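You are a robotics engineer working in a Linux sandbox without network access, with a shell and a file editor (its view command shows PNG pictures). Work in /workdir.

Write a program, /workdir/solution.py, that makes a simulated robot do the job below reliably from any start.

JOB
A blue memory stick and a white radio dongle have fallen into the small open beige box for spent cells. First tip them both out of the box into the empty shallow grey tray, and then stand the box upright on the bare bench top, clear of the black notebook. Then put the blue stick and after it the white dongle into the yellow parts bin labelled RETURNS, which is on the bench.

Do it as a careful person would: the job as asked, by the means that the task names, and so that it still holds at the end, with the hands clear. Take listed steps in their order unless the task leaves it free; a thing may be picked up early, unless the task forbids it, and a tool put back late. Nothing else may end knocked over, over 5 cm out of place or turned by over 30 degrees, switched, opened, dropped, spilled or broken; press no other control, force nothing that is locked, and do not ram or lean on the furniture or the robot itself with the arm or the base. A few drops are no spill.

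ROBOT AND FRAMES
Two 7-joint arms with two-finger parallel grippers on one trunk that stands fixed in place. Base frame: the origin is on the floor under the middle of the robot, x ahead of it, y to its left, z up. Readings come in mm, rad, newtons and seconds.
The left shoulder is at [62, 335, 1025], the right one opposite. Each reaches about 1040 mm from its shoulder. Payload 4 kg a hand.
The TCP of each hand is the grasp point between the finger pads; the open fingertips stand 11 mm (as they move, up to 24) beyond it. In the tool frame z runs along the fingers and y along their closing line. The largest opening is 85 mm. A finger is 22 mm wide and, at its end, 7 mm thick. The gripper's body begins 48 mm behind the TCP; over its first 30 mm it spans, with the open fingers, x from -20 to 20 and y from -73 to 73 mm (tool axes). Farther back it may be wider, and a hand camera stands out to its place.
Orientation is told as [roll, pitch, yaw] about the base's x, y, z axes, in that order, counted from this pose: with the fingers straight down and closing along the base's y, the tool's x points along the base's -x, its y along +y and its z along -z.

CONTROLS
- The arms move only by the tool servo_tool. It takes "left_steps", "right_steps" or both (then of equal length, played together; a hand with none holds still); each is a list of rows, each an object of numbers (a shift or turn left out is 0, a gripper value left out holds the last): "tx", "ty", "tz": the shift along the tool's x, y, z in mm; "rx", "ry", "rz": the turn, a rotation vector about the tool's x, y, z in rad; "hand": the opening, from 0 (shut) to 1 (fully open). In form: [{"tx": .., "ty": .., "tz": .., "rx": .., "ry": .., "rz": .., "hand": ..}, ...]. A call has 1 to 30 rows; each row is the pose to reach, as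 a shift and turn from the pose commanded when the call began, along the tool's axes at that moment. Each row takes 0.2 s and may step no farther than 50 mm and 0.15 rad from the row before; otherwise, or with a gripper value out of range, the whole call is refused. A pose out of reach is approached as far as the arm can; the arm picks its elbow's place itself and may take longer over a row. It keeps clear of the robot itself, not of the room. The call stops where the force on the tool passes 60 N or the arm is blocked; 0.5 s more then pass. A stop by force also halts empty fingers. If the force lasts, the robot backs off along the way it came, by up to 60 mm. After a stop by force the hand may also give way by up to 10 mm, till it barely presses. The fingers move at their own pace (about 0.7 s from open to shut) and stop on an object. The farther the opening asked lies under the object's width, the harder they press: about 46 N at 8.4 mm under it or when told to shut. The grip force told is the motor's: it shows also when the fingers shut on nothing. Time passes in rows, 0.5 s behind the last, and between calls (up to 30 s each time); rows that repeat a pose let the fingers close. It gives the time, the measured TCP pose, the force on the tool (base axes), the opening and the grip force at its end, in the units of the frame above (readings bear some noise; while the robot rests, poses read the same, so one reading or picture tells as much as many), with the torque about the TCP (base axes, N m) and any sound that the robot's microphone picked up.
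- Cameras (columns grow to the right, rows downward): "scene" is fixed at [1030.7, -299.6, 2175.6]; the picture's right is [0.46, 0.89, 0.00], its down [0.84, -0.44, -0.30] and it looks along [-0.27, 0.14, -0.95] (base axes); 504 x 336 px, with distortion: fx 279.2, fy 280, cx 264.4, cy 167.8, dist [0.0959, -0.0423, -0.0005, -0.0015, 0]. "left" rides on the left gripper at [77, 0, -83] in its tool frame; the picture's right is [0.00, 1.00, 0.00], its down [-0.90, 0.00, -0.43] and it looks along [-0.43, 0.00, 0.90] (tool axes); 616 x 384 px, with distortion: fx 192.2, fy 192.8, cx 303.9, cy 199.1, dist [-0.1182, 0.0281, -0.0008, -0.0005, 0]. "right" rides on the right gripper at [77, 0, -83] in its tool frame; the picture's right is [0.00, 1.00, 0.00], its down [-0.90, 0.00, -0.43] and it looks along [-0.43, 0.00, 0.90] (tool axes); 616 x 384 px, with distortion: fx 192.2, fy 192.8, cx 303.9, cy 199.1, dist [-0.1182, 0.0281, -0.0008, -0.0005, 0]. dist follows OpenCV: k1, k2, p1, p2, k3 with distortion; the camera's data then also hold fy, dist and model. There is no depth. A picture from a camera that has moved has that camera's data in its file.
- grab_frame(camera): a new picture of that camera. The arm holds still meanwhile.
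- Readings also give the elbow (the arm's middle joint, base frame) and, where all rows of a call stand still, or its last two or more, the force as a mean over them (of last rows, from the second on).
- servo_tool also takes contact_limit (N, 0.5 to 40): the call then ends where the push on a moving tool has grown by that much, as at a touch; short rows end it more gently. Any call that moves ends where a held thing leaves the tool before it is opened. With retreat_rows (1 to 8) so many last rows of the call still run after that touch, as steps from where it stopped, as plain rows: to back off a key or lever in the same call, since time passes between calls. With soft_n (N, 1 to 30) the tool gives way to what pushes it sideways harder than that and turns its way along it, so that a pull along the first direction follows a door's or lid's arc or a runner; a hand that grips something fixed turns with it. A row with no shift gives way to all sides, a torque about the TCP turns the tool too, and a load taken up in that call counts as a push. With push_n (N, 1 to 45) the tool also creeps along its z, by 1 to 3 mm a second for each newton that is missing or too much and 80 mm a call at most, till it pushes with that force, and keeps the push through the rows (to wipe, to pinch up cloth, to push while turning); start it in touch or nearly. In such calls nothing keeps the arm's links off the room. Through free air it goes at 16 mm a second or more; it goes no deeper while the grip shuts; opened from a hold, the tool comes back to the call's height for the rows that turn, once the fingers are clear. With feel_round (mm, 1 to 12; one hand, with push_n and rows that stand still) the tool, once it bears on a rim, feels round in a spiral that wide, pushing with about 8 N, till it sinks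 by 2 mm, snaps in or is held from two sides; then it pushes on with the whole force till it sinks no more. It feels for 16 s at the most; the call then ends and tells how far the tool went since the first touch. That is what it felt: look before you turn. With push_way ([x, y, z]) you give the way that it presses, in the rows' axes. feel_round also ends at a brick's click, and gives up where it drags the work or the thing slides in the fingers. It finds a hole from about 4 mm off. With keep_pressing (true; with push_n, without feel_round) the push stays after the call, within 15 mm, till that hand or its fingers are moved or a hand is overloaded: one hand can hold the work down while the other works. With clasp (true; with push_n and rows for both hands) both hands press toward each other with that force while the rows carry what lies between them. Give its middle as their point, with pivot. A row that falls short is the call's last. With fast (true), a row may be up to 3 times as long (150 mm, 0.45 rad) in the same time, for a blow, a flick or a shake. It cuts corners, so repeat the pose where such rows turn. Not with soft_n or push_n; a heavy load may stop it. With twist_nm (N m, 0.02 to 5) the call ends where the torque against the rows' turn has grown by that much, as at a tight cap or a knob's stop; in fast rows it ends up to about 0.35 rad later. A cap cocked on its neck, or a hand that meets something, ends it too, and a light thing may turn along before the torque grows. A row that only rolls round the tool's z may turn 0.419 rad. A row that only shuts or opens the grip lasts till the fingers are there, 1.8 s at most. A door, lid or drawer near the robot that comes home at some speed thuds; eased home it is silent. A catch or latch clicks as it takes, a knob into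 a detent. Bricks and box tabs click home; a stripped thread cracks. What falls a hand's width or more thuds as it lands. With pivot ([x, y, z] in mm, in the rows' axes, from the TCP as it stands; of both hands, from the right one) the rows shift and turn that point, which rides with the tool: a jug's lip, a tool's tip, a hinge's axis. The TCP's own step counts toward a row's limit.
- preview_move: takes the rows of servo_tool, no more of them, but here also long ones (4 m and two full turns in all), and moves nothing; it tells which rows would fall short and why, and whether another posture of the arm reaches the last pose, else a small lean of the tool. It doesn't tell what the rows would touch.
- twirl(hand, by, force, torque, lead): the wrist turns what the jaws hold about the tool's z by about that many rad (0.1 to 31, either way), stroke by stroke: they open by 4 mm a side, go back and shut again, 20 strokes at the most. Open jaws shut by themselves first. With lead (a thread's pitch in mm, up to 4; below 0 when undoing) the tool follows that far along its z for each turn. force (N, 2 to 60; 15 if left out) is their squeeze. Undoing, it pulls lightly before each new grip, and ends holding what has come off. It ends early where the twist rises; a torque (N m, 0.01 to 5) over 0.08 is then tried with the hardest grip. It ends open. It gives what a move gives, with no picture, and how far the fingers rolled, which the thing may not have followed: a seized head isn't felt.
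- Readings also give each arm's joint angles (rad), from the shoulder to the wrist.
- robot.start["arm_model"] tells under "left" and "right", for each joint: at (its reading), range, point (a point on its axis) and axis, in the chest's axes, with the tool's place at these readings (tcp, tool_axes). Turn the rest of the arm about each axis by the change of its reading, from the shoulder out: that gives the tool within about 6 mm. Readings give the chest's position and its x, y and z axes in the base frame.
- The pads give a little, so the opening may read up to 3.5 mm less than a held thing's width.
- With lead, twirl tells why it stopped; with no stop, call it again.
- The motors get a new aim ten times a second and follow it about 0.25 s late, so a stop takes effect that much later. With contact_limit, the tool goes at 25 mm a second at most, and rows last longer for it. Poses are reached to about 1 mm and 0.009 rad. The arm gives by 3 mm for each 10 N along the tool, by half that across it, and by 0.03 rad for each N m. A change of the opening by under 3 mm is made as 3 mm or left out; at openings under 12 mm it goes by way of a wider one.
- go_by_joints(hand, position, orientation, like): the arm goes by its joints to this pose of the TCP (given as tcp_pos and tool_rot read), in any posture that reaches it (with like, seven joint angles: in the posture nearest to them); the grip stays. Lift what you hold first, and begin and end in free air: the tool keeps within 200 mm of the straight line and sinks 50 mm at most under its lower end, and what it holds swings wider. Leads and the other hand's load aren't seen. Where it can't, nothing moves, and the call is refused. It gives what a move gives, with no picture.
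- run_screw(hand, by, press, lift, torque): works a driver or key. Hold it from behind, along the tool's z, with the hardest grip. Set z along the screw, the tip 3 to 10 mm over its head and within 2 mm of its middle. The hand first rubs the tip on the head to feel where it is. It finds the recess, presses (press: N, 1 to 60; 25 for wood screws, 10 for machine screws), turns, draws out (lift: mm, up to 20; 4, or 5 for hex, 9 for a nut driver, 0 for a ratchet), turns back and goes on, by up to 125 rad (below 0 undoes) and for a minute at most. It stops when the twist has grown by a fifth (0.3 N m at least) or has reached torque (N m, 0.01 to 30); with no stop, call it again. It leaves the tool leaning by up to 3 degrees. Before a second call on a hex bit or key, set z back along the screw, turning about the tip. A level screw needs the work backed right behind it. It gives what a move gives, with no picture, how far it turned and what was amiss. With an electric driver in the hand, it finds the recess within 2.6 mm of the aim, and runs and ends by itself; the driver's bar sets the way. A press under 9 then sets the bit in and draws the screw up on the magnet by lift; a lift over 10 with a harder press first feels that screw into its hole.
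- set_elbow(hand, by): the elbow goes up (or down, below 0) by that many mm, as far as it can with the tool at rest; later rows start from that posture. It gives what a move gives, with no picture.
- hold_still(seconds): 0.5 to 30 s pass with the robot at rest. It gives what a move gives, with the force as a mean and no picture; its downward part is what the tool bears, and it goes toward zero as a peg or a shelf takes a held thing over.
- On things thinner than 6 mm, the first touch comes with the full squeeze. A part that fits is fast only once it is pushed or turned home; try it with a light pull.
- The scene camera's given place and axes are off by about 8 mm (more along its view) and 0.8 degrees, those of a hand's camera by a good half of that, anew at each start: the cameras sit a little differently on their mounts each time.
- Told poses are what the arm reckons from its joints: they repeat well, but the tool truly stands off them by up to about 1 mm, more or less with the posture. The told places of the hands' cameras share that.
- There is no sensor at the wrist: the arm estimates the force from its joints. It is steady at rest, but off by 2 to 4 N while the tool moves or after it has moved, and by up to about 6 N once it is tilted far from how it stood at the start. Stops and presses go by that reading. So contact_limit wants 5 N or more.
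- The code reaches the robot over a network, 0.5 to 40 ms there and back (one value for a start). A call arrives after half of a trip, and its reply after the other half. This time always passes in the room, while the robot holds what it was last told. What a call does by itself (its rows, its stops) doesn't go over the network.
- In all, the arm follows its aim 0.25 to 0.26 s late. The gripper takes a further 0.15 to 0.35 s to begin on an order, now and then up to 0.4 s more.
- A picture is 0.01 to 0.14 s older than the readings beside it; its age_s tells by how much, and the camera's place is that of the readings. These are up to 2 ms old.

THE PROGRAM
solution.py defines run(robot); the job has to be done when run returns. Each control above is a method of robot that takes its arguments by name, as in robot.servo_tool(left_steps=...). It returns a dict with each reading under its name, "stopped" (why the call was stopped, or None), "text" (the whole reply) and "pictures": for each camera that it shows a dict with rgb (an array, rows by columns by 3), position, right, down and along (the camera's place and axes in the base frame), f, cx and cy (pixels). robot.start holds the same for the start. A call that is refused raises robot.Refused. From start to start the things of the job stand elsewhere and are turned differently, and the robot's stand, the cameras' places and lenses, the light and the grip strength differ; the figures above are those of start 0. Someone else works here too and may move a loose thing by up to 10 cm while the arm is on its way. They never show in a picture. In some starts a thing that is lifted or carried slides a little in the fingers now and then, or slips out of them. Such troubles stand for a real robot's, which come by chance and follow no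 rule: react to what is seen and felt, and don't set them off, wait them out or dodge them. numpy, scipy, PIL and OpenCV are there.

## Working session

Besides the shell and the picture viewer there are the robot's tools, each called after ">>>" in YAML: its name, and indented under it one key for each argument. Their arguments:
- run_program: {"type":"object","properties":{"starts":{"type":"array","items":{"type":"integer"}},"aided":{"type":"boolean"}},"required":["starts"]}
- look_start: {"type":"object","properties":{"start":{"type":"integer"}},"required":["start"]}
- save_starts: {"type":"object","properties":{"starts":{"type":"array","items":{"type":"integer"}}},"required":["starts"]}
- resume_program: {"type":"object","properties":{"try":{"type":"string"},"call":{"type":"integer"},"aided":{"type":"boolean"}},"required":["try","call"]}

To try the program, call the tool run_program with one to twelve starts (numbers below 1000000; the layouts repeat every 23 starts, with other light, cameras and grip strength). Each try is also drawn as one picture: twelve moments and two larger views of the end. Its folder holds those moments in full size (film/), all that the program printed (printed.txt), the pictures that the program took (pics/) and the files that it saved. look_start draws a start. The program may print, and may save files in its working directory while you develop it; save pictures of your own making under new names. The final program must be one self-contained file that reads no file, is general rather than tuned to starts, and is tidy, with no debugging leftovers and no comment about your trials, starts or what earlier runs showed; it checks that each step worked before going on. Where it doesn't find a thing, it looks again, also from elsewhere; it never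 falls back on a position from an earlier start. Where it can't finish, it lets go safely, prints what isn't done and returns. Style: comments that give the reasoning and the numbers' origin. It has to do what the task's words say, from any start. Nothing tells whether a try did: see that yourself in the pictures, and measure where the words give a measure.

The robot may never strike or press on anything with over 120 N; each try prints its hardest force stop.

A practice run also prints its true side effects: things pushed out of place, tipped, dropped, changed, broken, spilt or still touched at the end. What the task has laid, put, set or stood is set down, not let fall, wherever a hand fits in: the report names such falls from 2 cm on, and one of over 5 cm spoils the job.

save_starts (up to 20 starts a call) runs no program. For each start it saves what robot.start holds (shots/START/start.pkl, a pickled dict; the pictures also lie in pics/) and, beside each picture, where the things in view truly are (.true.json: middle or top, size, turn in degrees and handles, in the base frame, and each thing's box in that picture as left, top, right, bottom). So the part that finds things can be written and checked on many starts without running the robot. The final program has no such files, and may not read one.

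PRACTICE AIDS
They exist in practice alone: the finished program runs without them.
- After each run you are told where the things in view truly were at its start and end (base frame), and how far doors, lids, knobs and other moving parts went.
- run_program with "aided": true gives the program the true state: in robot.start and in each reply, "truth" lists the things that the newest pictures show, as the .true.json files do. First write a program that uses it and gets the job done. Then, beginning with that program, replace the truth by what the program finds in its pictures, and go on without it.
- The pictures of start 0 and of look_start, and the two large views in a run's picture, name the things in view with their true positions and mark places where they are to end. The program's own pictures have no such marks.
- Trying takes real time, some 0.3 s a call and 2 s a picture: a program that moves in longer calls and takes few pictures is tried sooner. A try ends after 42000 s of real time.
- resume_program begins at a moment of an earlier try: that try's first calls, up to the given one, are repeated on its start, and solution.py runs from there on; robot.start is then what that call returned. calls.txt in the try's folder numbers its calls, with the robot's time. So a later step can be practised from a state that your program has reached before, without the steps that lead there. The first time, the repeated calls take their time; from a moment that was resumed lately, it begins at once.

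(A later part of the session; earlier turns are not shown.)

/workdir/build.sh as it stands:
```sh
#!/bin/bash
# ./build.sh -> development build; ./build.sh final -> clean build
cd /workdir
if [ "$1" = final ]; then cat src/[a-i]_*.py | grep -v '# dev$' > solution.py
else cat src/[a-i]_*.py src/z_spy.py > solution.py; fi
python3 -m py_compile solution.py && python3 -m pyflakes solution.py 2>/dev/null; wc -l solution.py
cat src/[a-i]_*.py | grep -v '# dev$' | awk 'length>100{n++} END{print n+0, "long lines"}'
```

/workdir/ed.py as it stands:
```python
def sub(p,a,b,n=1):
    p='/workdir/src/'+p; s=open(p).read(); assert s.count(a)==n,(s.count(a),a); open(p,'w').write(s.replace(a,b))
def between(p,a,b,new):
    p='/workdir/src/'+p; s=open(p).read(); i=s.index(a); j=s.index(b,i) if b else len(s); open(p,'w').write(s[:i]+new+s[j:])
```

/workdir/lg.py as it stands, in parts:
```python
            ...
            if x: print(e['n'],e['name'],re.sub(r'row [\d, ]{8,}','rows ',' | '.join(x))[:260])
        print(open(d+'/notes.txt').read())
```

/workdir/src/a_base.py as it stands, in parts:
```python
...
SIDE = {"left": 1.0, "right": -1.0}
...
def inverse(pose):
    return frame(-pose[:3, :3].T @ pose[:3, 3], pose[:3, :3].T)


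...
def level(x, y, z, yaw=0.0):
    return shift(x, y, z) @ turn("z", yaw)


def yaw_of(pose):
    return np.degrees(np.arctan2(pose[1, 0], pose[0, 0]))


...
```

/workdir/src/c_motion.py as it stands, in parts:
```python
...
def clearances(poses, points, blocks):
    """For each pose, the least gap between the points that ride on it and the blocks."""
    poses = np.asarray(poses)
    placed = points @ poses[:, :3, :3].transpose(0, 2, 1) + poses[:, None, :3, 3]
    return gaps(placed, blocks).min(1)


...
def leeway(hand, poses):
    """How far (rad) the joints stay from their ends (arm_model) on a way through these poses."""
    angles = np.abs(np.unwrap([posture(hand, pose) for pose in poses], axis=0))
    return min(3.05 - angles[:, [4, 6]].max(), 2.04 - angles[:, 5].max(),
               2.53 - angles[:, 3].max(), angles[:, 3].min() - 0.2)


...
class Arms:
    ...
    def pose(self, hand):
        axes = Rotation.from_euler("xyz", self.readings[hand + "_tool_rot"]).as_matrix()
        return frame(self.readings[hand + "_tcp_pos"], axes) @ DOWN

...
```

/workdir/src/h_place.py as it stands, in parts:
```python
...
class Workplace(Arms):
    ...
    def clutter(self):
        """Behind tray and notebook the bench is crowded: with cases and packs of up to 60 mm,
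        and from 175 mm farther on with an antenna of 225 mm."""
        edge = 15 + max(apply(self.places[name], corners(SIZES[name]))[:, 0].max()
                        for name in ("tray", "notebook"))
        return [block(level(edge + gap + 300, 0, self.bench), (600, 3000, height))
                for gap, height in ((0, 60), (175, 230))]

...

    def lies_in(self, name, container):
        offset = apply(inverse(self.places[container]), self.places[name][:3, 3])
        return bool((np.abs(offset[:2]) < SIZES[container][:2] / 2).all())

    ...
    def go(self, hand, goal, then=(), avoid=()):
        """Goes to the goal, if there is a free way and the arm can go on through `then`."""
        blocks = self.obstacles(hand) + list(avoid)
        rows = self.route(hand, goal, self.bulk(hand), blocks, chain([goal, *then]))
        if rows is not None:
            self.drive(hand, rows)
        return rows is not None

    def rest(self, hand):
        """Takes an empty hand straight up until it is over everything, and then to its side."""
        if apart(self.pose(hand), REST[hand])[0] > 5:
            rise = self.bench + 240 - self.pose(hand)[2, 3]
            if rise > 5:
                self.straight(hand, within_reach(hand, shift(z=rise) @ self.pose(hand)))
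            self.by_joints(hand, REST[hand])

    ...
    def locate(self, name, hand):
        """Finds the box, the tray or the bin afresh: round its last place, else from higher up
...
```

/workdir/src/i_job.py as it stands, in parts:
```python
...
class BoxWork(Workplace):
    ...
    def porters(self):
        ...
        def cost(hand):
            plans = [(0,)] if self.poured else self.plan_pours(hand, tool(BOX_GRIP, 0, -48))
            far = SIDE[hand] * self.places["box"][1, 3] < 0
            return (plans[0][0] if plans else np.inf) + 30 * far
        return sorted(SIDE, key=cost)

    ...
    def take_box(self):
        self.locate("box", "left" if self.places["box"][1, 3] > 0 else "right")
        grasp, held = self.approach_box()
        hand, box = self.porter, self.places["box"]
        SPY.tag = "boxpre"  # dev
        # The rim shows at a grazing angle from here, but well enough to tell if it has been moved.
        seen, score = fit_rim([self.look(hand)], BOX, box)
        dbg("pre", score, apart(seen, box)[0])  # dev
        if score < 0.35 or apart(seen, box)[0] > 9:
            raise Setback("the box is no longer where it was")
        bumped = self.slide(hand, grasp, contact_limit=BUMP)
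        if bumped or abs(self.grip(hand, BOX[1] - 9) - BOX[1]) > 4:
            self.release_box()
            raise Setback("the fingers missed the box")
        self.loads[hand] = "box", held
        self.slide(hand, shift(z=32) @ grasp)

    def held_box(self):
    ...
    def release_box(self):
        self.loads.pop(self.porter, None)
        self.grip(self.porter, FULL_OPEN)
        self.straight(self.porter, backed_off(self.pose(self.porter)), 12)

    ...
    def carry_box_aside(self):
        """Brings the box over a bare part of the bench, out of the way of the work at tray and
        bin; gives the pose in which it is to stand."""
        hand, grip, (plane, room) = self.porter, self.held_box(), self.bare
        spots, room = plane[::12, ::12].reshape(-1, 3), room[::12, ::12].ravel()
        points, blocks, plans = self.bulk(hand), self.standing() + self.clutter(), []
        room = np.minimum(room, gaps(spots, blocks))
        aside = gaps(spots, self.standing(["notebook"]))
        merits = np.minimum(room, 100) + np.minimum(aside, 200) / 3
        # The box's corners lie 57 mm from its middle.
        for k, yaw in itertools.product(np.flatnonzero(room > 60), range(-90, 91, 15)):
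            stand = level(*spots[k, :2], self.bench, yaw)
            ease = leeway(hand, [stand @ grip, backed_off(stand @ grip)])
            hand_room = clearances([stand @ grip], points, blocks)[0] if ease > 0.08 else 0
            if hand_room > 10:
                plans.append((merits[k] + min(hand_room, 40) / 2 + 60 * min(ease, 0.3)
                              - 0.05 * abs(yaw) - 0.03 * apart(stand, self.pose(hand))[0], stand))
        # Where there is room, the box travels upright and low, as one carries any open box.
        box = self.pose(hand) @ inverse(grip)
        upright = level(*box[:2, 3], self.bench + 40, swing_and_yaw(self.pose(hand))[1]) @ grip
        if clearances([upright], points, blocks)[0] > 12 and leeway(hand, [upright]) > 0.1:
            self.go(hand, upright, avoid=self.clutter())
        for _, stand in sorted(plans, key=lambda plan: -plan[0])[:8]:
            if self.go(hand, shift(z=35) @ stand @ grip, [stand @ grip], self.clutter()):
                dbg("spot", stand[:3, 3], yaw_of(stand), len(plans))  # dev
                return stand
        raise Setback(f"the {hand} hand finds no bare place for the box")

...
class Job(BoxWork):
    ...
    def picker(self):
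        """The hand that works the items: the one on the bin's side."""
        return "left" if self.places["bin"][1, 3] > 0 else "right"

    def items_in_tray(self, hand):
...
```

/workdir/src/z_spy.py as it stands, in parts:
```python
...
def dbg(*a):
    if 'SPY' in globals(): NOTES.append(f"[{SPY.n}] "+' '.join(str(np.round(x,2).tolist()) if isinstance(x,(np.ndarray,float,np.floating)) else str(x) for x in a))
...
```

```bash
cd /workdir && cat src/e_camera.py src/f_things.py
```

```text
# ---------------------------------------------------------------------------------------------
# The hands' cameras
# ---------------------------------------------------------------------------------------------
WIDEST = 2.3        # tangent of the widest angle for which the lens model is trusted

# Edges of the open gripper as its camera sees them, measured in the tool frame: start and end,
# with the brighter side on the left. The other half of the gripper is their mirror image.
GRIPPER_EDGES = np.array([
    [[11, 43.85, 4], [11, 43.85, -24]], [[-11, 42.85, -24], [-11, 42.85, 4]],       # pad's sides
    [[-6, 42.5, 9.8], [8, 42.5, 9.8]],                                              # pad's end
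    [[11, 49.3, -24], [11, 49.3, -4]], [[11, 45, -27.3], [11, 48, -27.3]],          # finger
    [[11, 1, -51.4], [11, 7, -49.8]], [[11, 9, -49.6], [11, 14, -49.6]],            # palm
    [[10, 15.25, -49.5], [10, 15.25, -51.3]], [[10, 16.5, -51.8], [10, 19.5, -53.35]]])


class View:
    """A picture and the pose of the camera that took it."""

    def __init__(self, picture, pose):
        self.pose = pose
        self.focal = np.array([picture["f"], picture.get("fy", picture["f"])], float)
        self.centre = np.array([picture["cx"], picture["cy"]], float)
        self.lens = np.array(picture.get("dist", [0] * 5), float)
        self.rgb = np.asarray(picture["rgb"], np.float32)
        # Edges are judged on a log scale, which is the same in any light; the 8 keeps down the
        # grain of black things.
        self.shade = np.log(self.rgb.mean(2) + 8)
        # 1 where the view is free. The border is not, so that nothing counts beyond it either.
        self.clear = np.pad(np.ones_like(self.shade[3:-3, 3:-3]), 3)

    def project(self, points):
        """Pixels of points; those behind the camera fall outside the picture."""
        local = (np.asarray(points, float) - self.pose[:3, 3]) @ self.pose[:3, :3]
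        across = np.hypot(local[..., 0], local[..., 1])
        depth = np.maximum(local[..., 2], across / WIDEST + 1e-9)
        x, y = local[..., 0] / depth, local[..., 1] / depth
        k1, k2, p1, p2, k3 = self.lens
        r2 = x * x + y * y
        gain = 1 + r2 * (k1 + r2 * (k2 + r2 * k3))
        bent = [x * gain + 2 * p1 * x * y + p2 * (r2 + 2 * x * x),
                y * gain + 2 * p2 * x * y + p1 * (r2 + 2 * y * y)]
        return np.stack(bent, -1) * self.focal + self.centre

    def rays(self, pixels):
        """Unit directions through these pixels."""
        bent = (np.asarray(pixels, float).reshape(-1, 1, 2) - self.centre) / self.focal
        flat = cv2.undistortPointsIter(bent, np.eye(3), self.lens, None, None,
                                       (cv2.TERM_CRITERIA_COUNT, 30, 0))[:, 0]
        local = np.c_[flat, np.ones(len(flat))]
        return local / np.linalg.norm(local, axis=1, keepdims=True) @ self.pose[:3, :3].T

    def hide(self, points, margin):
        """Rules out what lies behind the hull of these points, and `margin` pixels round it."""
        hull = cv2.convexHull(self.project(points).round().astype(np.int32))
        cv2.fillConvexPoly(self.clear, hull, 0)
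        cv2.polylines(self.clear, [hull], True, 0, 2 * margin)

    def hide_hand(self, pose, opening):
        """Rules out the camera's own hand: the palm (from 45 mm back) and each finger."""
        own = hand_points(opening)
        own = own[(own[:, 2] > -85) & (np.abs(own[:, 0]) < 25)]
        palm = own[:, 2] < -45
        for part in (palm, own[:, 1] > 38 * palm, -own[:, 1] > 38 * palm):
            self.hide(apply(pose, own[part]), 4)

    def read(self, image, points):
        return sample(image, self.project(points))

    def sees(self, points):
        return self.read(self.clear, points) > 0.99

    def astride(self, image, edges, count, width):
        """The image's values `width` pixels to the left and to the right of `count` places on
        each edge, left and right as on a map, for one who walks along the edge."""
        share = (np.arange(count)[:, None] + 0.5) / count
        places = edges[:, :1] + share * (edges[:, 1:] - edges[:, :1])
        pixels = self.project(places)
        ahead = self.project(places + 0.01 * (edges[:, 1:] - edges[:, :1])) - pixels
        left = ahead[..., ::-1] * [1, -1] / (np.linalg.norm(ahead, axis=-1, keepdims=True) + 1e-9)
        return sample(image, np.array([pixels + width * left, pixels - width * left]))


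def sample(image, pixels):
    """The image's values at these pixels; 0 outside it."""
    rows = np.asarray(pixels, np.float32).reshape(-1, pixels.shape[-2], 2)
    return cv2.remap(image, rows, None, cv2.INTER_LINEAR).reshape(pixels.shape[:-1] + image.shape[2:])


def grid(middle, half, step):
    """Points of a level rectangle round `middle`, as a map with x along its rows."""
    x, y = np.meshgrid(*[np.arange(-h, h + step / 2, step) for h in np.broadcast_to(half, 2)])
    return np.stack([x, y, 0 * x], -1) + middle


def climb(score, steps, start=None, precision=0.02):
    """The numbers at which `score` is highest, and that score; `steps` are the first steps."""
    start = np.zeros(len(steps)) if start is None else start
    for scale in (1.0, 0.4):
        simplex = start + scale * np.vstack([np.zeros(len(steps)), np.diag(steps)])
        best = optimize.minimize(lambda x: -score(x), start, method="Nelder-Mead", options={
            "initial_simplex": simplex, "xatol": precision, "fatol": np.inf,
            "maxfev": 80 * len(steps)})
        start = best.x
    return best.x, -best.fun


def calibrate(pictures, told):
    """The camera's true pose in the tool frame, from the told one and from pictures taken with
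    the gripper open. In their mean the room fades and the gripper stands out as a target."""
    view = View(pictures[0], told)
    mean = np.mean([View(picture, told).shade for picture in pictures], 0)
    edges = np.vstack([GRIPPER_EDGES, GRIPPER_EDGES[:, ::-1] * [1, -1, 1]])
    pivot = shift(0, 0, -30)    # turning about the gripper's middle keeps shifts and turns apart

    def mount(x):
        return pivot @ nudge(np.r_[x[:3], x[3:] / 30]) @ inverse(pivot) @ told

    def contrast(x):
        view.pose = mount(x)
        left, right = view.astride(image, edges, 8, width)
        return np.mean(np.tanh((left - right) * (left * right > 0)))

    shifts = itertools.product(np.arange(-15, 16, 3.0), repeat=3)
    width, image = 3.0, cv2.GaussianBlur(mean, None, 2.0)
    best = max((np.r_[offset, 0, 0, 0] for offset in shifts), key=contrast)
    for width in (3.0, 1.5, 1.0, 1.0):
        image = cv2.GaussianBlur(mean, None, 0.6 * width)
        best, score = climb(contrast, [width / 2] * 3 + [width / 6] * 3, best)
    return mount(best), score


# ---------------------------------------------------------------------------------------------
# Finding the bench, the tray, the box, the notebook and the bin. A search covers the level
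# rectangle `middle` +- `half`, and gives a pose or None.
# ---------------------------------------------------------------------------------------------
def outline(size, inset, gap):
    """Points along the four straight sides of a thing's top, and their outward normals."""
    points, normals = [], []
    for along, across in ((0, 1), (1, 0)):
        for side in (-1, 1):
            span = size[along] / 2 - 7         # short of the rounded corners
            for place in np.linspace(-span, span, int(2 * span / gap)):
                normals.append(side * np.eye(3)[across])
                points.append(place * np.eye(3)[along] + [0, 0, size[2]]
                              + (size[across] / 2 - inset) * normals[-1])
    return np.array(points), np.array(normals)


def sharpness(view, points):
    """How finely a view shows level ground at these points: 1 at 300 mm straight below it."""
    offset = view.pose[:3, 3] - points
    return (view.sees(points) * 300 * offset[..., 2] / (offset ** 2).sum(-1)).astype(np.float32)


def bench_height(views, middle, half):
    """The height at which the views, redrawn on a level plane, agree best in their fine grain."""
    def agreement(height):
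        plane = grid([*middle, height], half, 3.0)
        grain = []
        for view in views:
            drawn = view.read(view.shade, plane)
            fine = cv2.GaussianBlur(drawn, None, 1) - cv2.GaussianBlur(drawn, None, 3)
            grain.append(np.tanh(fine / 0.01) * view.sees(plane))
        return sum((a * b).mean() for a, b in itertools.combinations(grain, 2))
    return max(np.arange(820.0, 1000.0, 3.0), key=agreement)


def rectangles(views, size, foot, middle, half, count):
    """The poses at which the outline of a thing's top shows best, each with the share of it."""
    step = 2.0
    plane = grid([*middle, foot + size[2]], np.add(half, size[0] * 0.6), step)
    field, total = 0, 0.3
    for view in views:
        rise_y, rise_x = np.gradient(cv2.GaussianBlur(view.read(view.shade, plane), None, 0.8))
        # Squared, a gradient is the same for edges of either sign and for both sides of a line,
        # while those of clutter cancel out. Above 2 % a step, a stronger edge counts no more.
        squared = (rise_x + 1j * rise_y) ** 2
        weight = cv2.erode(sharpness(view, plane), np.ones((5, 5))) ** 2
        field, total = field + weight * squared / (np.abs(squared) + 0.02 ** 2), total + weight
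    spectrum = fft.fft2(field / total, [fft.next_fast_len(n) for n in plane.shape[:2]])
    points, normals = outline(size, 1.0, 1.0)
    yaws = np.arange(0, 180, 250 / size[0])         # a step moves the corners by about 2 mm
    scores = []
    for yaw in yaws:
        column, row = (apply(turn("z", yaw), points)[:, :2] / step).round().astype(int).T
        pattern = np.zeros(spectrum.shape, np.complex64)
        np.add.at(pattern, (row, column), (apply(turn("z", yaw), normals) @ [1, 1j, 0]) ** 2)
        score = fft.ifft2(spectrum * fft.fft2(pattern).conj()).real / len(points)
        scores.append(score[:plane.shape[0], :plane.shape[1]].astype(np.float32))
    best, turned = np.max(scores, 0), yaws[np.argmax(scores, 0)]
    best[(np.abs(plane[..., :2] - middle) > half).any(-1)] = 0
    peaks = np.argwhere((best == ndimage.maximum_filter(best, 9)) & (best > 0))
    return [(level(*plane[r, c, :2], foot, turned[r, c]), best[r, c])
            for r, c in sorted(peaks, key=lambda peak: -best[tuple(peak)])[:count]]


def fit_rim(views, size, pose, leaning=False):
    """The pose near this one at which a thin bright rim shows best, and how well (0 to 1)."""
    points, normals = outline(size, 1.2, 3.0)
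    probes = np.array([points, points - 3 * normals, points + 3 * normals])
    images = [cv2.merge([cv2.GaussianBlur(view.shade, None, 0.7), view.clear]) for view in views]
    top = shift(z=size[2])

    def moved(x):
        return pose @ top @ nudge(np.r_[x[:3], np.r_[x[4:], 0, 0][:2] / 50, x[3] / 50]) @ inverse(top)

    def match(x):
        seen = np.array([v.read(image, apply(moved(x), probes)) for v, image in zip(views, images)])
        (rim, inner, outer), weight = seen[..., 0].transpose(1, 0, 2), seen[..., 1].min(1) ** 8
        ridge = (np.tanh((rim - inner) / 0.15) + np.tanh((rim - outer) / 0.15)) / 2
        return (ridge * weight).sum() / max(weight.sum(), len(points) / 2)

    count = 6 if leaning else 4
    shifts = itertools.product(np.arange(-5, 6, 2.5), repeat=3)
    start = max((np.r_[offset, np.zeros(count - 3)] for offset in shifts), key=match)
    best, score = climb(match, [1.5] * count, start)
    return moved(best), score


def fit_back_wall(view, pose):
    """The box's pose, and how well it shows (0 to 1), from a close view of its back wall. The
    box may have slid by up to 44 mm in the plane of the pads, and swung a little."""
    x, y, z = BOX / [2, 2, 1]
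    # Foot and corners are rounded, so the outline lies a little within the box's size.
    foot, rim = [[-x, y - 8, 2], [-x, 8 - y, 2]], [[-x, 8 - y, z], [-x, y - 8, z]]
    side = np.array([[5 - x, y - 1.1, z - 6], [5 - x, y - 1.1, 6]])
    edges = np.array([foot, side, rim, side[::-1] * [1, -1, 1]])
    image = cv2.GaussianBlur(np.log(view.rgb + 8), None, 1.0)
    middle = shift(-x, 0, z / 2)

    def moved(change):
        six = [change[0], 0, change[1], 0, np.radians(change[2]), 0]
        return pose @ middle @ nudge(six) @ inverse(middle)

    def match(changes, width=2.0):
        """The wall differs from what lies outside its edges, and is even within them."""
        placed = np.vstack([apply(moved(change), edges) for change in changes])
        (inner, outer), (deeper, _) = (view.astride(image, placed, 10, k * width) for k in (1, 3))
        step, rest = (np.linalg.norm(inner - other, axis=-1) for other in (outer, deeper))
        score = (np.tanh(step / 0.4) - np.tanh(rest / 1.5)).reshape(len(changes), -1).mean(1)
        return score - (np.asarray(changes)[:, 2] / 15) ** 2

    shifts = np.arange(-44, 45, 2.0)
    changes = np.array(list(itertools.product(shifts, shifts, [0])))
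    changes = changes[changes[:, :2] @ pose[2, [0, 2]] < 8]     # it slides down, not up
    fits = [climb(lambda change: match([change])[0], [1.5, 1.5, 2], start)
            for start in changes[np.argsort(-match(changes, 3.0))[:5]]]
    best, score = max(fits, key=lambda fit: fit[1])
    return moved(best), score


def tint(views, points, bench):
    """The log colour at these points against that of the bench round them."""
    around = grid([*points.mean(0)[:2], bench], 170, 10).reshape(-1, 3)
    ratios = [np.zeros((0, 3))]
    for view in views:
        if view.sees(around).any():
            usual = np.median(view.read(view.rgb, around)[view.sees(around)], 0)
            ratios.append(np.log((view.read(view.rgb, points) + 8) / (usual + 8))[view.sees(points)])
    ratios = np.vstack(ratios)
    return np.median(ratios, 0) if len(ratios) else np.zeros(3)


def find_tray(views, bench, middle, half):
    """The tray's floor is a plain grey, about a third lighter than the bench."""
    found = []
    for pose, share in rectangles(views, TRAY, bench, middle, half, 4):
        floor = grid([0, 0, TRAY_FLOOR], TRAY[:2] / 2 - 15, 5).reshape(-1, 3)
        colour = tint(views, apply(pose, floor), bench)
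        if share > 0.35 and -0.1 < colour.mean() < 0.65 and np.ptp(colour) < 0.2:
            pose, rim = fit_rim(views, TRAY, pose)
            found.append((share + rim - abs(colour.mean() - 0.3), pose))
    score, pose = max(found, key=lambda f: f[0], default=(0, None))
    return pose if score > 0.55 else None


def find_box(views, bench, middle, half):
    """The upright box, on the bench or on the notebook, by its bright rim."""
    found = [fit_rim(views, BOX, pose) for foot in (bench, bench + NOTEBOOK[2])
             for pose, _ in rectangles(views, BOX, foot, middle, half, 2)]
    pose, score = max(found, key=lambda f: f[1], default=(None, 0))
    return pose if score > 0.42 else None


def find_notebook(views, bench, middle, half):
    """The notebook is hardly darker than the bench, but of a warmer hue."""
    images = [cv2.merge([cv2.GaussianBlur(np.log((v.rgb[..., 0] + 8) / (v.rgb[..., 2] + 8)), None, 2),
                         v.clear]) for v in views]
    points, normals = outline(NOTEBOOK, 0, 5)
    found = []
    for pose, share in rectangles(views, NOTEBOOK, bench, middle, half, 16):
        probes = apply(pose, [points - 8 * normals, points + 8 * normals])
        seen = np.array([view.read(image, probes) for view, image in zip(views, images)])
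        (inner, outer), weight = seen[..., 0].transpose(1, 0, 2), seen[..., 1].min(1)
        warmer = (np.tanh((inner - outer) / 0.03) * weight).sum() / (weight.sum() + 1)
        found.append((share + warmer, pose))
    score, pose = max(found, key=lambda f: f[0], default=(0, None))
    return pose if score > 0.6 else None


def bin_faces():
    """The outlines of the bin's floor and walls, cut fine enough to follow the lens's bending.
    The bin narrows by 4 mm a side toward its foot."""
    x, y, z = BIN / [2, 2, 1] - [1, 0.5, 0]
    left = np.array([[4 - x, y - 4, 0], [x - 4, y - 4, 0], [x, y, z], [2 - x, y, z],
                     [-x, y - 2, BIN_FRONT]])
    right = left * [1, -1, 1]
    faces = [left, right] + [np.array([left[i], left[j], right[j], right[i]])
                             for i, j in ((0, 1), (1, 2), (4, 0))]
    return [np.linspace(f, np.roll(f, -1, 0), 8, False, axis=1).reshape(-1, 3) for f in faces]


def yellowness(view):
    """1 on yellow and on what yellow encloses, -1 elsewhere, and 0 where the view is blocked."""
    red, green, blue = cv2.GaussianBlur(view.rgb, None, 0.8).transpose(2, 0, 1)
    # This share is about 0.55 on the bin, 0.25 on cardboard and 0 on grey things.
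    yellow = (np.minimum(red, green) - blue) / (np.maximum(red, green) + 20) > 0.33
    return np.where(ndimage.binary_fill_holes(yellow), view.clear, -view.clear)


def fit_bin(views, guesses):
    """The pose, near one of the guesses, at which the bin's shape covers most that is yellow and
    least that is not. With it come that gain and the area covered, both in pixels."""
    images, faces = [yellowness(view) for view in views], bin_faces()

    def cover(pose):
        gain = area = 0.0
        for view, image in zip(views, images):
            mask = np.zeros(image.shape, np.uint8)
            for face in faces:
                sixteenths = (16 * view.project(apply(pose, face))).astype(np.int32)
                cv2.fillPoly(mask, [sixteenths], 1, cv2.LINE_8, 4)
            gain += cv2.countNonZero(mask) * cv2.mean(image, mask)[0]
            area += cv2.countNonZero(mask) * cv2.mean(view.clear, mask)[0]
        return gain, area

    def refined(guess):
        best, _ = climb(lambda x: cover(guess @ level(x[0], x[1], 0, x[2]))[0], [12, 12, 8], None, 0.3)
        return guess @ level(best[0], best[1], 0, best[2])

    pose = max(map(refined, guesses), key=cover)
    return pose, *cover(pose)


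def find_bin(views, bench, middle, half):
    """Space inside the bin looks yellow from everywhere; that gives a first guess of its place."""
    planes = [grid([*middle, bench + z], np.add(half, 140), 4) for z in (5, 60)]
    votes = np.array([view.read(yellowness(view), np.array(planes)) for view in views])
    blobs, count = ndimage.label(votes.sum((0, 1)) > 0.6 * np.abs(votes).sum((0, 1)) + 0.5)
    if not count:
        return None
    place = planes[0][blobs == 1 + np.argmax(np.bincount(blobs.ravel())[1:])].mean(0)
    pose, gain, area = fit_bin(views, [level(*place[:2], bench, yaw) for yaw in range(0, 360, 45)])
    return pose if gain > max(0.85 * area, 4000) else None


def bare_bench(views, bench, notebook):
    """A map of the bench round the notebook: its points, and each one's distance from anything
    that is not bare bench. Bare bench is even in at least a quarter of the views (the patterns of
    glare move from view to view), and it adjoins the notebook, unlike the floor or other tables."""
    step = 1.5
    plane = grid([*notebook[:2, 3], bench], (330, 480), step)
    even = seen = 0
    for view in views:
        drawn = cv2.GaussianBlur(view.read(view.shade, plane), None, 1.2)
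        usable = cv2.erode(sharpness(view, plane), np.ones((9, 9))) > 0.2
        slope = ndimage.maximum_filter(np.hypot(*np.gradient(drawn)), 3)
        even, seen = even + usable * (slope < 0.028), seen + usable
    marks, _ = ndimage.label(4 * even <= seen, np.ones((3, 3)))
    specks = np.bincount(marks.ravel()) < 60
    off_notebook = gaps(plane, [block(notebook, NOTEBOOK)])
    free = ((marks == 0) | specks[marks]) & (off_notebook > 3)
    room = ndimage.distance_transform_edt(np.pad(free, 1))[1:-1, 1:-1] * step
    areas, _ = ndimage.label(room > 20)
    adjoining = np.isin(areas, areas[(areas > 0) & (off_notebook < 30)])
    return plane, room * (ndimage.distance_transform_edt(~adjoining) * step < 20)
```

```bash
cd /workdir && cat src/g_items.py; cat ed.py mk.py; ls runs | tail -12
```

```text
# ---------------------------------------------------------------------------------------------
# Finding the stick and the dongle. They may lie flat, on edge, or aslant on something.
# ---------------------------------------------------------------------------------------------
# The faces of a block by its `corners`, each anticlockwise from outside; the -x face comes first.
FACES = np.array([[0, 1, 3, 2], [4, 6, 7, 5], [0, 4, 5, 1],
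                  [2, 3, 7, 6], [0, 2, 6, 4], [1, 5, 7, 3]])


def plug_corners(name, end=1):
    return corners(PLUG[name], (end * (BODY[name][0] + PLUG[name][0]) / 2, 0, 0))


def disc(width):
    return cv2.getStructuringElement(cv2.MORPH_ELLIPSE, (width, width))


def blueness(view):
    """Blue's excess over the other colours, in units of the room's brightness. The room is
    mostly grey, so its median colour gives the white balance."""
    pixels = view.rgb[view.clear > 0] + 8
    usual = np.median(pixels / pixels[:, 1:2], 0) * np.median(pixels[:, 1])
    red, green, blue = ((cv2.GaussianBlur(view.rgb, None, 0.6) + 8) / usual).transpose(2, 0, 1)
    return np.clip(blue - 1.15 * np.maximum(red, green), 0, 0.6)


def paleness(view):
    """The weakest of the three colours: high on white, low on grey, blue and yellow alike."""
    return cv2.GaussianBlur(view.rgb, None, 0.6).min(2) + 8


def whiteness(view, near):
    """The excess of paleness over the ground round a place, in units of the ground's. What is
    wider than 30 mm, as glare is, counts as ground."""
    points, pale = grid(near, 35, 1.5).reshape(-1, 3), paleness(view)
    if view.sees(points).sum() < 200:
        return 0 * pale
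    width = int(30 * view.focal[0] / np.linalg.norm(near - view.pose[:3, 3])) | 1
    broad = cv2.morphologyEx(cv2.GaussianBlur(pale, None, 2), cv2.MORPH_OPEN, disc(width))
    usual, top = np.percentile(view.read(pale, points)[view.sees(points)], [55, 96]).tolist()
    return np.clip(np.minimum(pale, top) / np.maximum(broad, usual) - 1.05, 0, 2)


def face_sums(view, running, shapes, faces):
    """The sums of an image over each face that is turned to the camera. `running` holds the
    image's running sums along its rows, so a walk round a face's edges adds up its inside."""
    starts = view.project(shapes)[:, faces]
    sides = np.roll(starts, -1, 2) - starts
    places = starts[..., None, :] + sides[..., None, :] * (np.arange(12)[:, None] + 0.5) / 12
    places = np.clip(places - [0.5, 0], 0, np.subtract(running.shape[1::-1], 1))
    values = sample(running, places.reshape(len(shapes), -1, 2)).reshape(*places.shape[:-1], -1)
    facing = ((starts + sides / 2)[..., 0] * sides[..., 1]).sum(2) < 0
    return -(values.mean(3) * sides[..., 1:]).sum(2) * facing[..., None]


def fit_item(name, views, images, weights, near, ground):
    """The pose at which an item's faces, each with a level of its own, best explain the images
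    of its colour, and how strongly it shows there. `weights` is 0 where it may be hidden."""
    running = []
    for view, image, weight in zip(views, images, weights):
        layers = cv2.GaussianBlur(np.dstack([image * weight, weight]).astype(np.float32), None, 0.6)
        rows = np.cumsum(layers, 1)
        # Counted from the item's own column, the sums stay small and smooth round it.
        running.append(rows - rows[:, [int(np.clip(view.project(near)[0], 0, rows.shape[1] - 1))]])
    shape = np.vstack([corners(BODY[name] - 0.6), plug_corners(name)])  # less its rounded edges
    faces = FACES if name == "stick" else np.vstack([FACES, FACES[1:] + 8])

    def placed(x):
        """x holds shifts along x and y, the lowest corner's height, and yaw, slope and roll."""
        axes = Rotation.from_euler("ZYX", x[:, 3:], degrees=True).as_matrix()
        points = shape @ axes.transpose(0, 2, 1)
        middle = np.c_[near[:2] + x[:, :2], ground + 0.3 + x[:, 2] - points[:, :8, 2].min(1)]
        return points + middle[:, None], axes, middle

    def sums(x):
        points = placed(x)[0]
        return np.array([face_sums(v, r, points, faces) for v, r in zip(views, running)]).T

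    def cost(x):
        colour, area = np.maximum(sums(x.T), 0)
        # Most often an item rests on a face; that decides where the pictures hardly do.
        lean, lift = np.hypot(x[4], wrap(x[5], 90)), np.maximum(np.abs(x[2]) - 1, 0)
        doubt = 0.02 * np.tanh(lean / 10) + 0.02 * np.tanh(lift / 3)
        return -(np.minimum(colour, 2 * area) ** 2 / (area + 15)).sum((0, 2)) * (1 - doubt)

    resting = [[(-1.5, 1.5), (-2, 2), (roll - 2, roll + 2)] for roll in (0, 90)]
    aslant = [[(-1.5, 15), (-40, 40), (roll - 50, roll + 50)] for roll in (0, 90)]
    headings = [(-10, 190)] if name == "stick" else [(-10, 190), (170, 370)]
    fits = [optimize.differential_evolution(
        cost, [(-22, 22), (-22, 22), lifts, yaws, slopes, rolls], popsize=10, maxiter=80, tol=5e-4,
        recombination=0.9, seed=0, polish=False, vectorized=True, updating="deferred")
        for yaws in headings for lifts, slopes, rolls in resting + aslant]
    best = min(fits, key=lambda fit: fit.fun).x[None]
    _, axes, middle = placed(best)
    colour, area = sums(best)[:, :6].sum((1, 2, 3))
    return frame(middle[0], axes[0]), colour / (area + 50)


def strongest_patch(views, images, plane, allowed):
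    """Where most of the images, redrawn on a plane of 1.5 mm cells, show a bright patch that is
    between 4 and 30 mm wide."""
    drawn = []
    for view, image in zip(views, images):
        wide = cv2.morphologyEx(view.read(image, plane), cv2.MORPH_OPEN, np.ones((3, 3)))
        patches = cv2.morphologyEx(wide, cv2.MORPH_TOPHAT, disc(21)) * view.sees(plane)
        drawn.append(cv2.GaussianBlur(patches, None, 6))
    votes = np.sqrt(np.maximum(drawn, 0)).sum(0) * allowed
    return plane[np.unravel_index(np.argmax(votes), votes.shape)]


def find_items(views, area, half):
    """The poses, by name, of the items within `half` of `area`, a frame on the ground."""
    local = grid([0, 0, 8], np.add(half, 30), 1.5)
    plane, allowed = apply(area, local), (np.abs(local[..., :2]) <= half).all(-1)
    views = [view for view in copy.deepcopy(views) if view.sees(plane)[allowed].any()]
    if not views:
        return {}
    found, blues = {}, [blueness(view) for view in views]

    # Either item may lie under the other, so the other's colour tells nothing about it.
    near = strongest_patch(views, blues, plane, allowed)
    weights = [view.clear * ((whiteness(view, near) < 0.3) | (blue > 0.05))
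               for view, blue in zip(views, blues)]
    stick, strength = fit_item("stick", views, blues, weights, near, area[2, 3])
    dbg("stick strength", strength)  # dev
    if strength > 0.08:         # about 0.55 on the stick, 0.2 on its edge, 0 without it
        found["stick"] = stick
        for view, end in itertools.product(views, (-1, 1)):
            view.hide(apply(stick, plug_corners("stick", end)), 1)      # its plug shines white

    pales = [np.log(paleness(view)) for view in views]
    pales = [np.maximum(pale, np.median(view.read(pale, plane)[allowed & view.sees(plane)]))
             for view, pale in zip(views, pales)]
    near = strongest_patch(views, pales, plane, allowed)
    whites = [whiteness(view, near) for view in views]
    weights = [view.clear * (blue < 0.1) for view, blue in zip(views, blues)]
    dongle, strength = fit_item("dongle", views, whites, weights, near, area[2, 3])
    dbg("dongle strength", strength)  # dev
    if strength > 0.25:
        found["dongle"] = dongle
    return found
def sub(p,a,b,n=1):
    p='/workdir/src/'+p; s=open(p).read(); assert s.count(a)==n,(s.count(a),a); open(p,'w').write(s.replace(a,b))
def between(p,a,b,new):
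    p='/workdir/src/'+p; s=open(p).read(); i=s.index(a); j=s.index(b,i) if b else len(s); open(p,'w').write(s[:i]+new+s[j:])
# usage: mk(run_dir, call, body) -> solution.py that resumes with a Job whose places come from that try's truth
import subprocess,pickle,textwrap
from dev import *
def mk(d,n,body):
    L=pickle.load(open(d+'/log.pkl','rb')); e=[e for e in L if e['n']<=n and 'truth' in e][-1]
    L=lg.load(d,tags=['survey']); j,views=survey_views(d,L); j.map_bench(views)
    places={k:true(e,k) for k in (*SIZES,*BODY) if NAMES[k] in e['truth']}
    pickle.dump(dict(mounts=j.mounts,places=places,bench=910.,bare=j.bare),open('/workdir/state.pkl','wb'))
    subprocess.run('./build.sh',capture_output=True)
    import base64,zlib
    j.bare=tuple(b[::1].astype(np.float32) for b in j.bare)
    blob=base64.b64encode(zlib.compress(pickle.dumps(dict(mounts=j.mounts,places=places,bench=910.,bare=j.bare)))).decode()
    s=open('solution.py').read()
    s=s.replace('_run=run\n',f'def _run(robot):\n    import base64,zlib\n    job=Job(robot); job.__dict__.update(_pk.loads(zlib.decompress(base64.b64decode("{blob}"))))\n'+textwrap.indent(textwrap.dedent(body),'    ')+'\n')
    open('solution.py','w').write(s)
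013_start37
014_start35
015_start26
015_start38
015_start39
015_start40
015_start41
015_start42
015_start43
015_start44
015_start45
015_start46
```

```bash
cd /workdir && grep -H -B3 -A3 "slip box" runs/*/notes.txt | cut -c1-170 | sed 's/notes.txt//' | head -90; cat lg.py; cat dev.py
```

```text
runs/013_start35/-[75] landed stick [17.47, -7.97, 13.03] -64.43
runs/013_start35/-[75] landed dongle [40.5, 1.1, 8.31] -65.43
runs/013_start35/-[76] held 0.7 1.69 [0.54, -0.4, 1.28] -1.04
runs/013_start35/:[78] slip box [601.9, 316.77, 1024.81] 45.16 50.5
runs/013_start35/-[78] SETBACK the box slipped out of the fingers
runs/013_start35/-[85] see box [1.06, 3.34, 4.15] 3.28
runs/013_start35/-[85] SETBACK the left arm finds no way to a place from which to look
--
runs/015_start44/-[75] landed stick [25.31, -17.9, 14.69] -40.41
runs/015_start44/-[75] landed dongle [18.53, 0.41, 10.06] -9.62
runs/015_start44/-[76] held 0.63 1.45 [0.34, 0.18, -3.75] 3.95
runs/015_start44/:[78] slip box [552.79, 374.54, 1014.25] 37.22 59.2
runs/015_start44/-[78] SETBACK the box slipped out of the fingers
runs/015_start44/-[85] see box [-0.77, -0.06, 0.15] 0.4
runs/015_start44/-[91] grasp left -35 180
--
runs/015_start45/-[76] SEE dongle none [481.0, -28.0, 918.0]
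runs/015_start45/-[76] landed stick [-1.2, -6.63, 16.49] 15.27
runs/015_start45/-[77] held 0.69 4.28 [0.25, -0.37, -0.33] 1.25
runs/015_start45/:[79] slip box [535.99, 318.92, 1024.46] 33.09 60.8
runs/015_start45/-[79] SETBACK the box slipped out of the fingers
runs/015_start45/-[86] see box [-0.56, 2.53, 2.6] 1.76
runs/015_start45/-[92] grasp left -35 180
import pickle,glob,sys,re,cv2,numpy as np
def load(d,tags=None):
    L=pickle.load(open(d+'/log.pkl','rb')); F=[f for f in sorted(glob.glob(d+'/pics/*.png')) if '/000_' not in f]; k=0
    for e in L:
        for c,p in e['pics'].items():
            if e['name']=='start': f=f'{d}/pics/000_{c}.png'
            else: f=F[k]; k+=1; assert c in f.split('/')[-1],(f,c)
            p['file']=f; p['cam']=c
            if tags is None or e['tag'] in tags: p['rgb']=cv2.imread(f)[...,::-1].copy()
    return L
if __name__=='__main__':
    for d in sys.argv[1:]:
        print('==',d)
        for e in pickle.load(open(d+'/log.pkl','rb')):
            x=[l for l in e['text'].split('\n') if not l.startswith(('stops so far','time_s','left_','right_','chest','taken')) and 'joints allow' not in l]
            if x: print(e['n'],e['name'],re.sub(r'row [\d, ]{8,}','rows ',' | '.join(x))[:260])
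        print(open(d+'/notes.txt').read())
import glob,lg,mont,numpy as np,cv2,time,pickle,os
exec(''.join(open(f).read() for f in sorted(glob.glob('/workdir/src/[a-i]_*.py'))))
NAMES={'box':'spent cell box','tray':'flashed board tray','bin':'parts bin','stick':'memory stick','dongle':'radio dongle','notebook':'notebook'}
def true(e,n):
    t=e['truth'][NAMES[n]]
    if n in BODY: return level(*t['centre'],t['yaw']+90)
    return level(*t['centre'][:2],t['foot_top_z'][0],t['yaw']+(90 if n in('bin','notebook') else 0))
def hpose(e,h):
    return frame(e['state'][h+'_tcp_pos'],Rotation.from_euler('xyz',e['state'][h+'_tool_rot']).as_matrix())@DOWN
def mkview(e,h,mount):
    v=View(e['pics'][h],hpose(e,h)@mount); v.hide_hand(hpose(e,h),float(np.clip(e['state'][h+'_grip_width'],0,85))); return v
def told(e,h):
    p=e['pics'][h]; return inverse(hpose(e,h))@frame(p['position'],Rotation.from_matrix(np.array([p[k] for k in ("right","down","along")]).T).as_matrix())
RUNS=sorted(d for d in glob.glob('runs/010_*') if not d.endswith('24'))+['runs/009_start13','runs/009_start18']
np.set_printoptions(precision=2,suppress=True,linewidth=200)

NOTES=[]
def dbg(*a): NOTES.append(' '.join(str(np.round(x,2).tolist()) if isinstance(x,(np.ndarray,float,np.floating)) else str(x) for x in a))
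class _S: tag=''; n=0
SPY=_S()
def check(*a): pass
def check_held(*a): pass
class Mock:
    Refused=KeyError
    def __init__(s,st): s.start=st
def mock(e):
    j=Job(Mock(dict(e['state']))); j.bench=910
    j.places={n:true(e,n) for n in SIZES}; return j
def survey_views(d,L=None):
    L=L or lg.load(d,tags=['survey']); j=Job(Mock(L[0]['state'])); sh={h:[(e['pics'][h],hpose(e,h),85.) for e in L if e['tag']=='survey' and h in e['pics']] for h in SIDE}
    for h in SIDE: j.mount_camera(h,sh[h])
    return j,[j.view(h,*s) for h in SIDE for s in sh[h]]
import json
def layout(s):
    S=pickle.load(open(f'shots/{s}/start.pkl','rb')); T={}
    for f in glob.glob(f'shots/{s}/**/*.true.json',recursive=True):
        x=json.load(open(f)); x=x if isinstance(x,list) else x['things']
        T.update({t['name']:t for t in x})
    return dict(state={k:v for k,v in S.items() if k!='pictures'},truth=T)
```

```bash
cd /workdir && python3 - <<'E'
from ed import *
between('i_job.py','        # Where there is room, the box travels upright','        for _, stand in sorted(plans','''        plans = [stand for _, stand in sorted(plans, key=lambda plan: -plan[0])]
        # Where there is room, the box travels upright and low, as one carries any open box.
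        box = self.pose(hand) @ inverse(grip)
        if plans and box[2, 3] > self.bench + 60:
            for yaw in sorted(range(-90, 91, 15), key=lambda yaw: abs(yaw - yaw_of(plans[0]))):
                upright = level(*box[:2, 3], self.bench + 40, yaw) @ grip
                if (clearances([upright], points, blocks)[0] > 12 and leeway(hand, [upright]) > 0.08
                        and self.go(hand, upright, avoid=self.clutter())):
                    dbg("upright", yaw)  # dev
                    break
''')
sub('i_job.py','for _, stand in sorted(plans, key=lambda plan: -plan[0])[:8]:','for stand in plans[:8]:')
sub('h_place.py','''    def lies_in(self''','''    def nearer(self, name):
        """The hand on this thing's side."""
        return "left" if self.places[name][1, 3] > 0 else "right"

    def lies_in(self''')
sub('i_job.py','''self.locate("box", "left" if self.places["box"][1, 3] > 0 else "right")''','''self.locate("box", self.nearer("box"))''')
sub('i_job.py','''            far = SIDE[hand] * self.places["box"][1, 3] < 0
            return (plans[0][0] if plans else np.inf) + 30 * far
''','''            return (plans[0][0] if plans else np.inf) + 30 * (hand != self.nearer("box"))
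''')
sub('i_job.py','''        self.release_box()
        self.locate("box", hand)
''','''        self.release_box()
        self.rest(hand)
        hand = self.nearer("box")
        self.locate("box", hand)
''')
sub('i_job.py','''        """The hand that works the items: the one on the bin's side."""
        return "left" if self.places["bin"][1, 3] > 0 else "right"
''','''        """The hand that works the items."""
        return self.nearer("bin")
''')
E
./build.sh
```

```text
1677 solution.py
7 long lines
```

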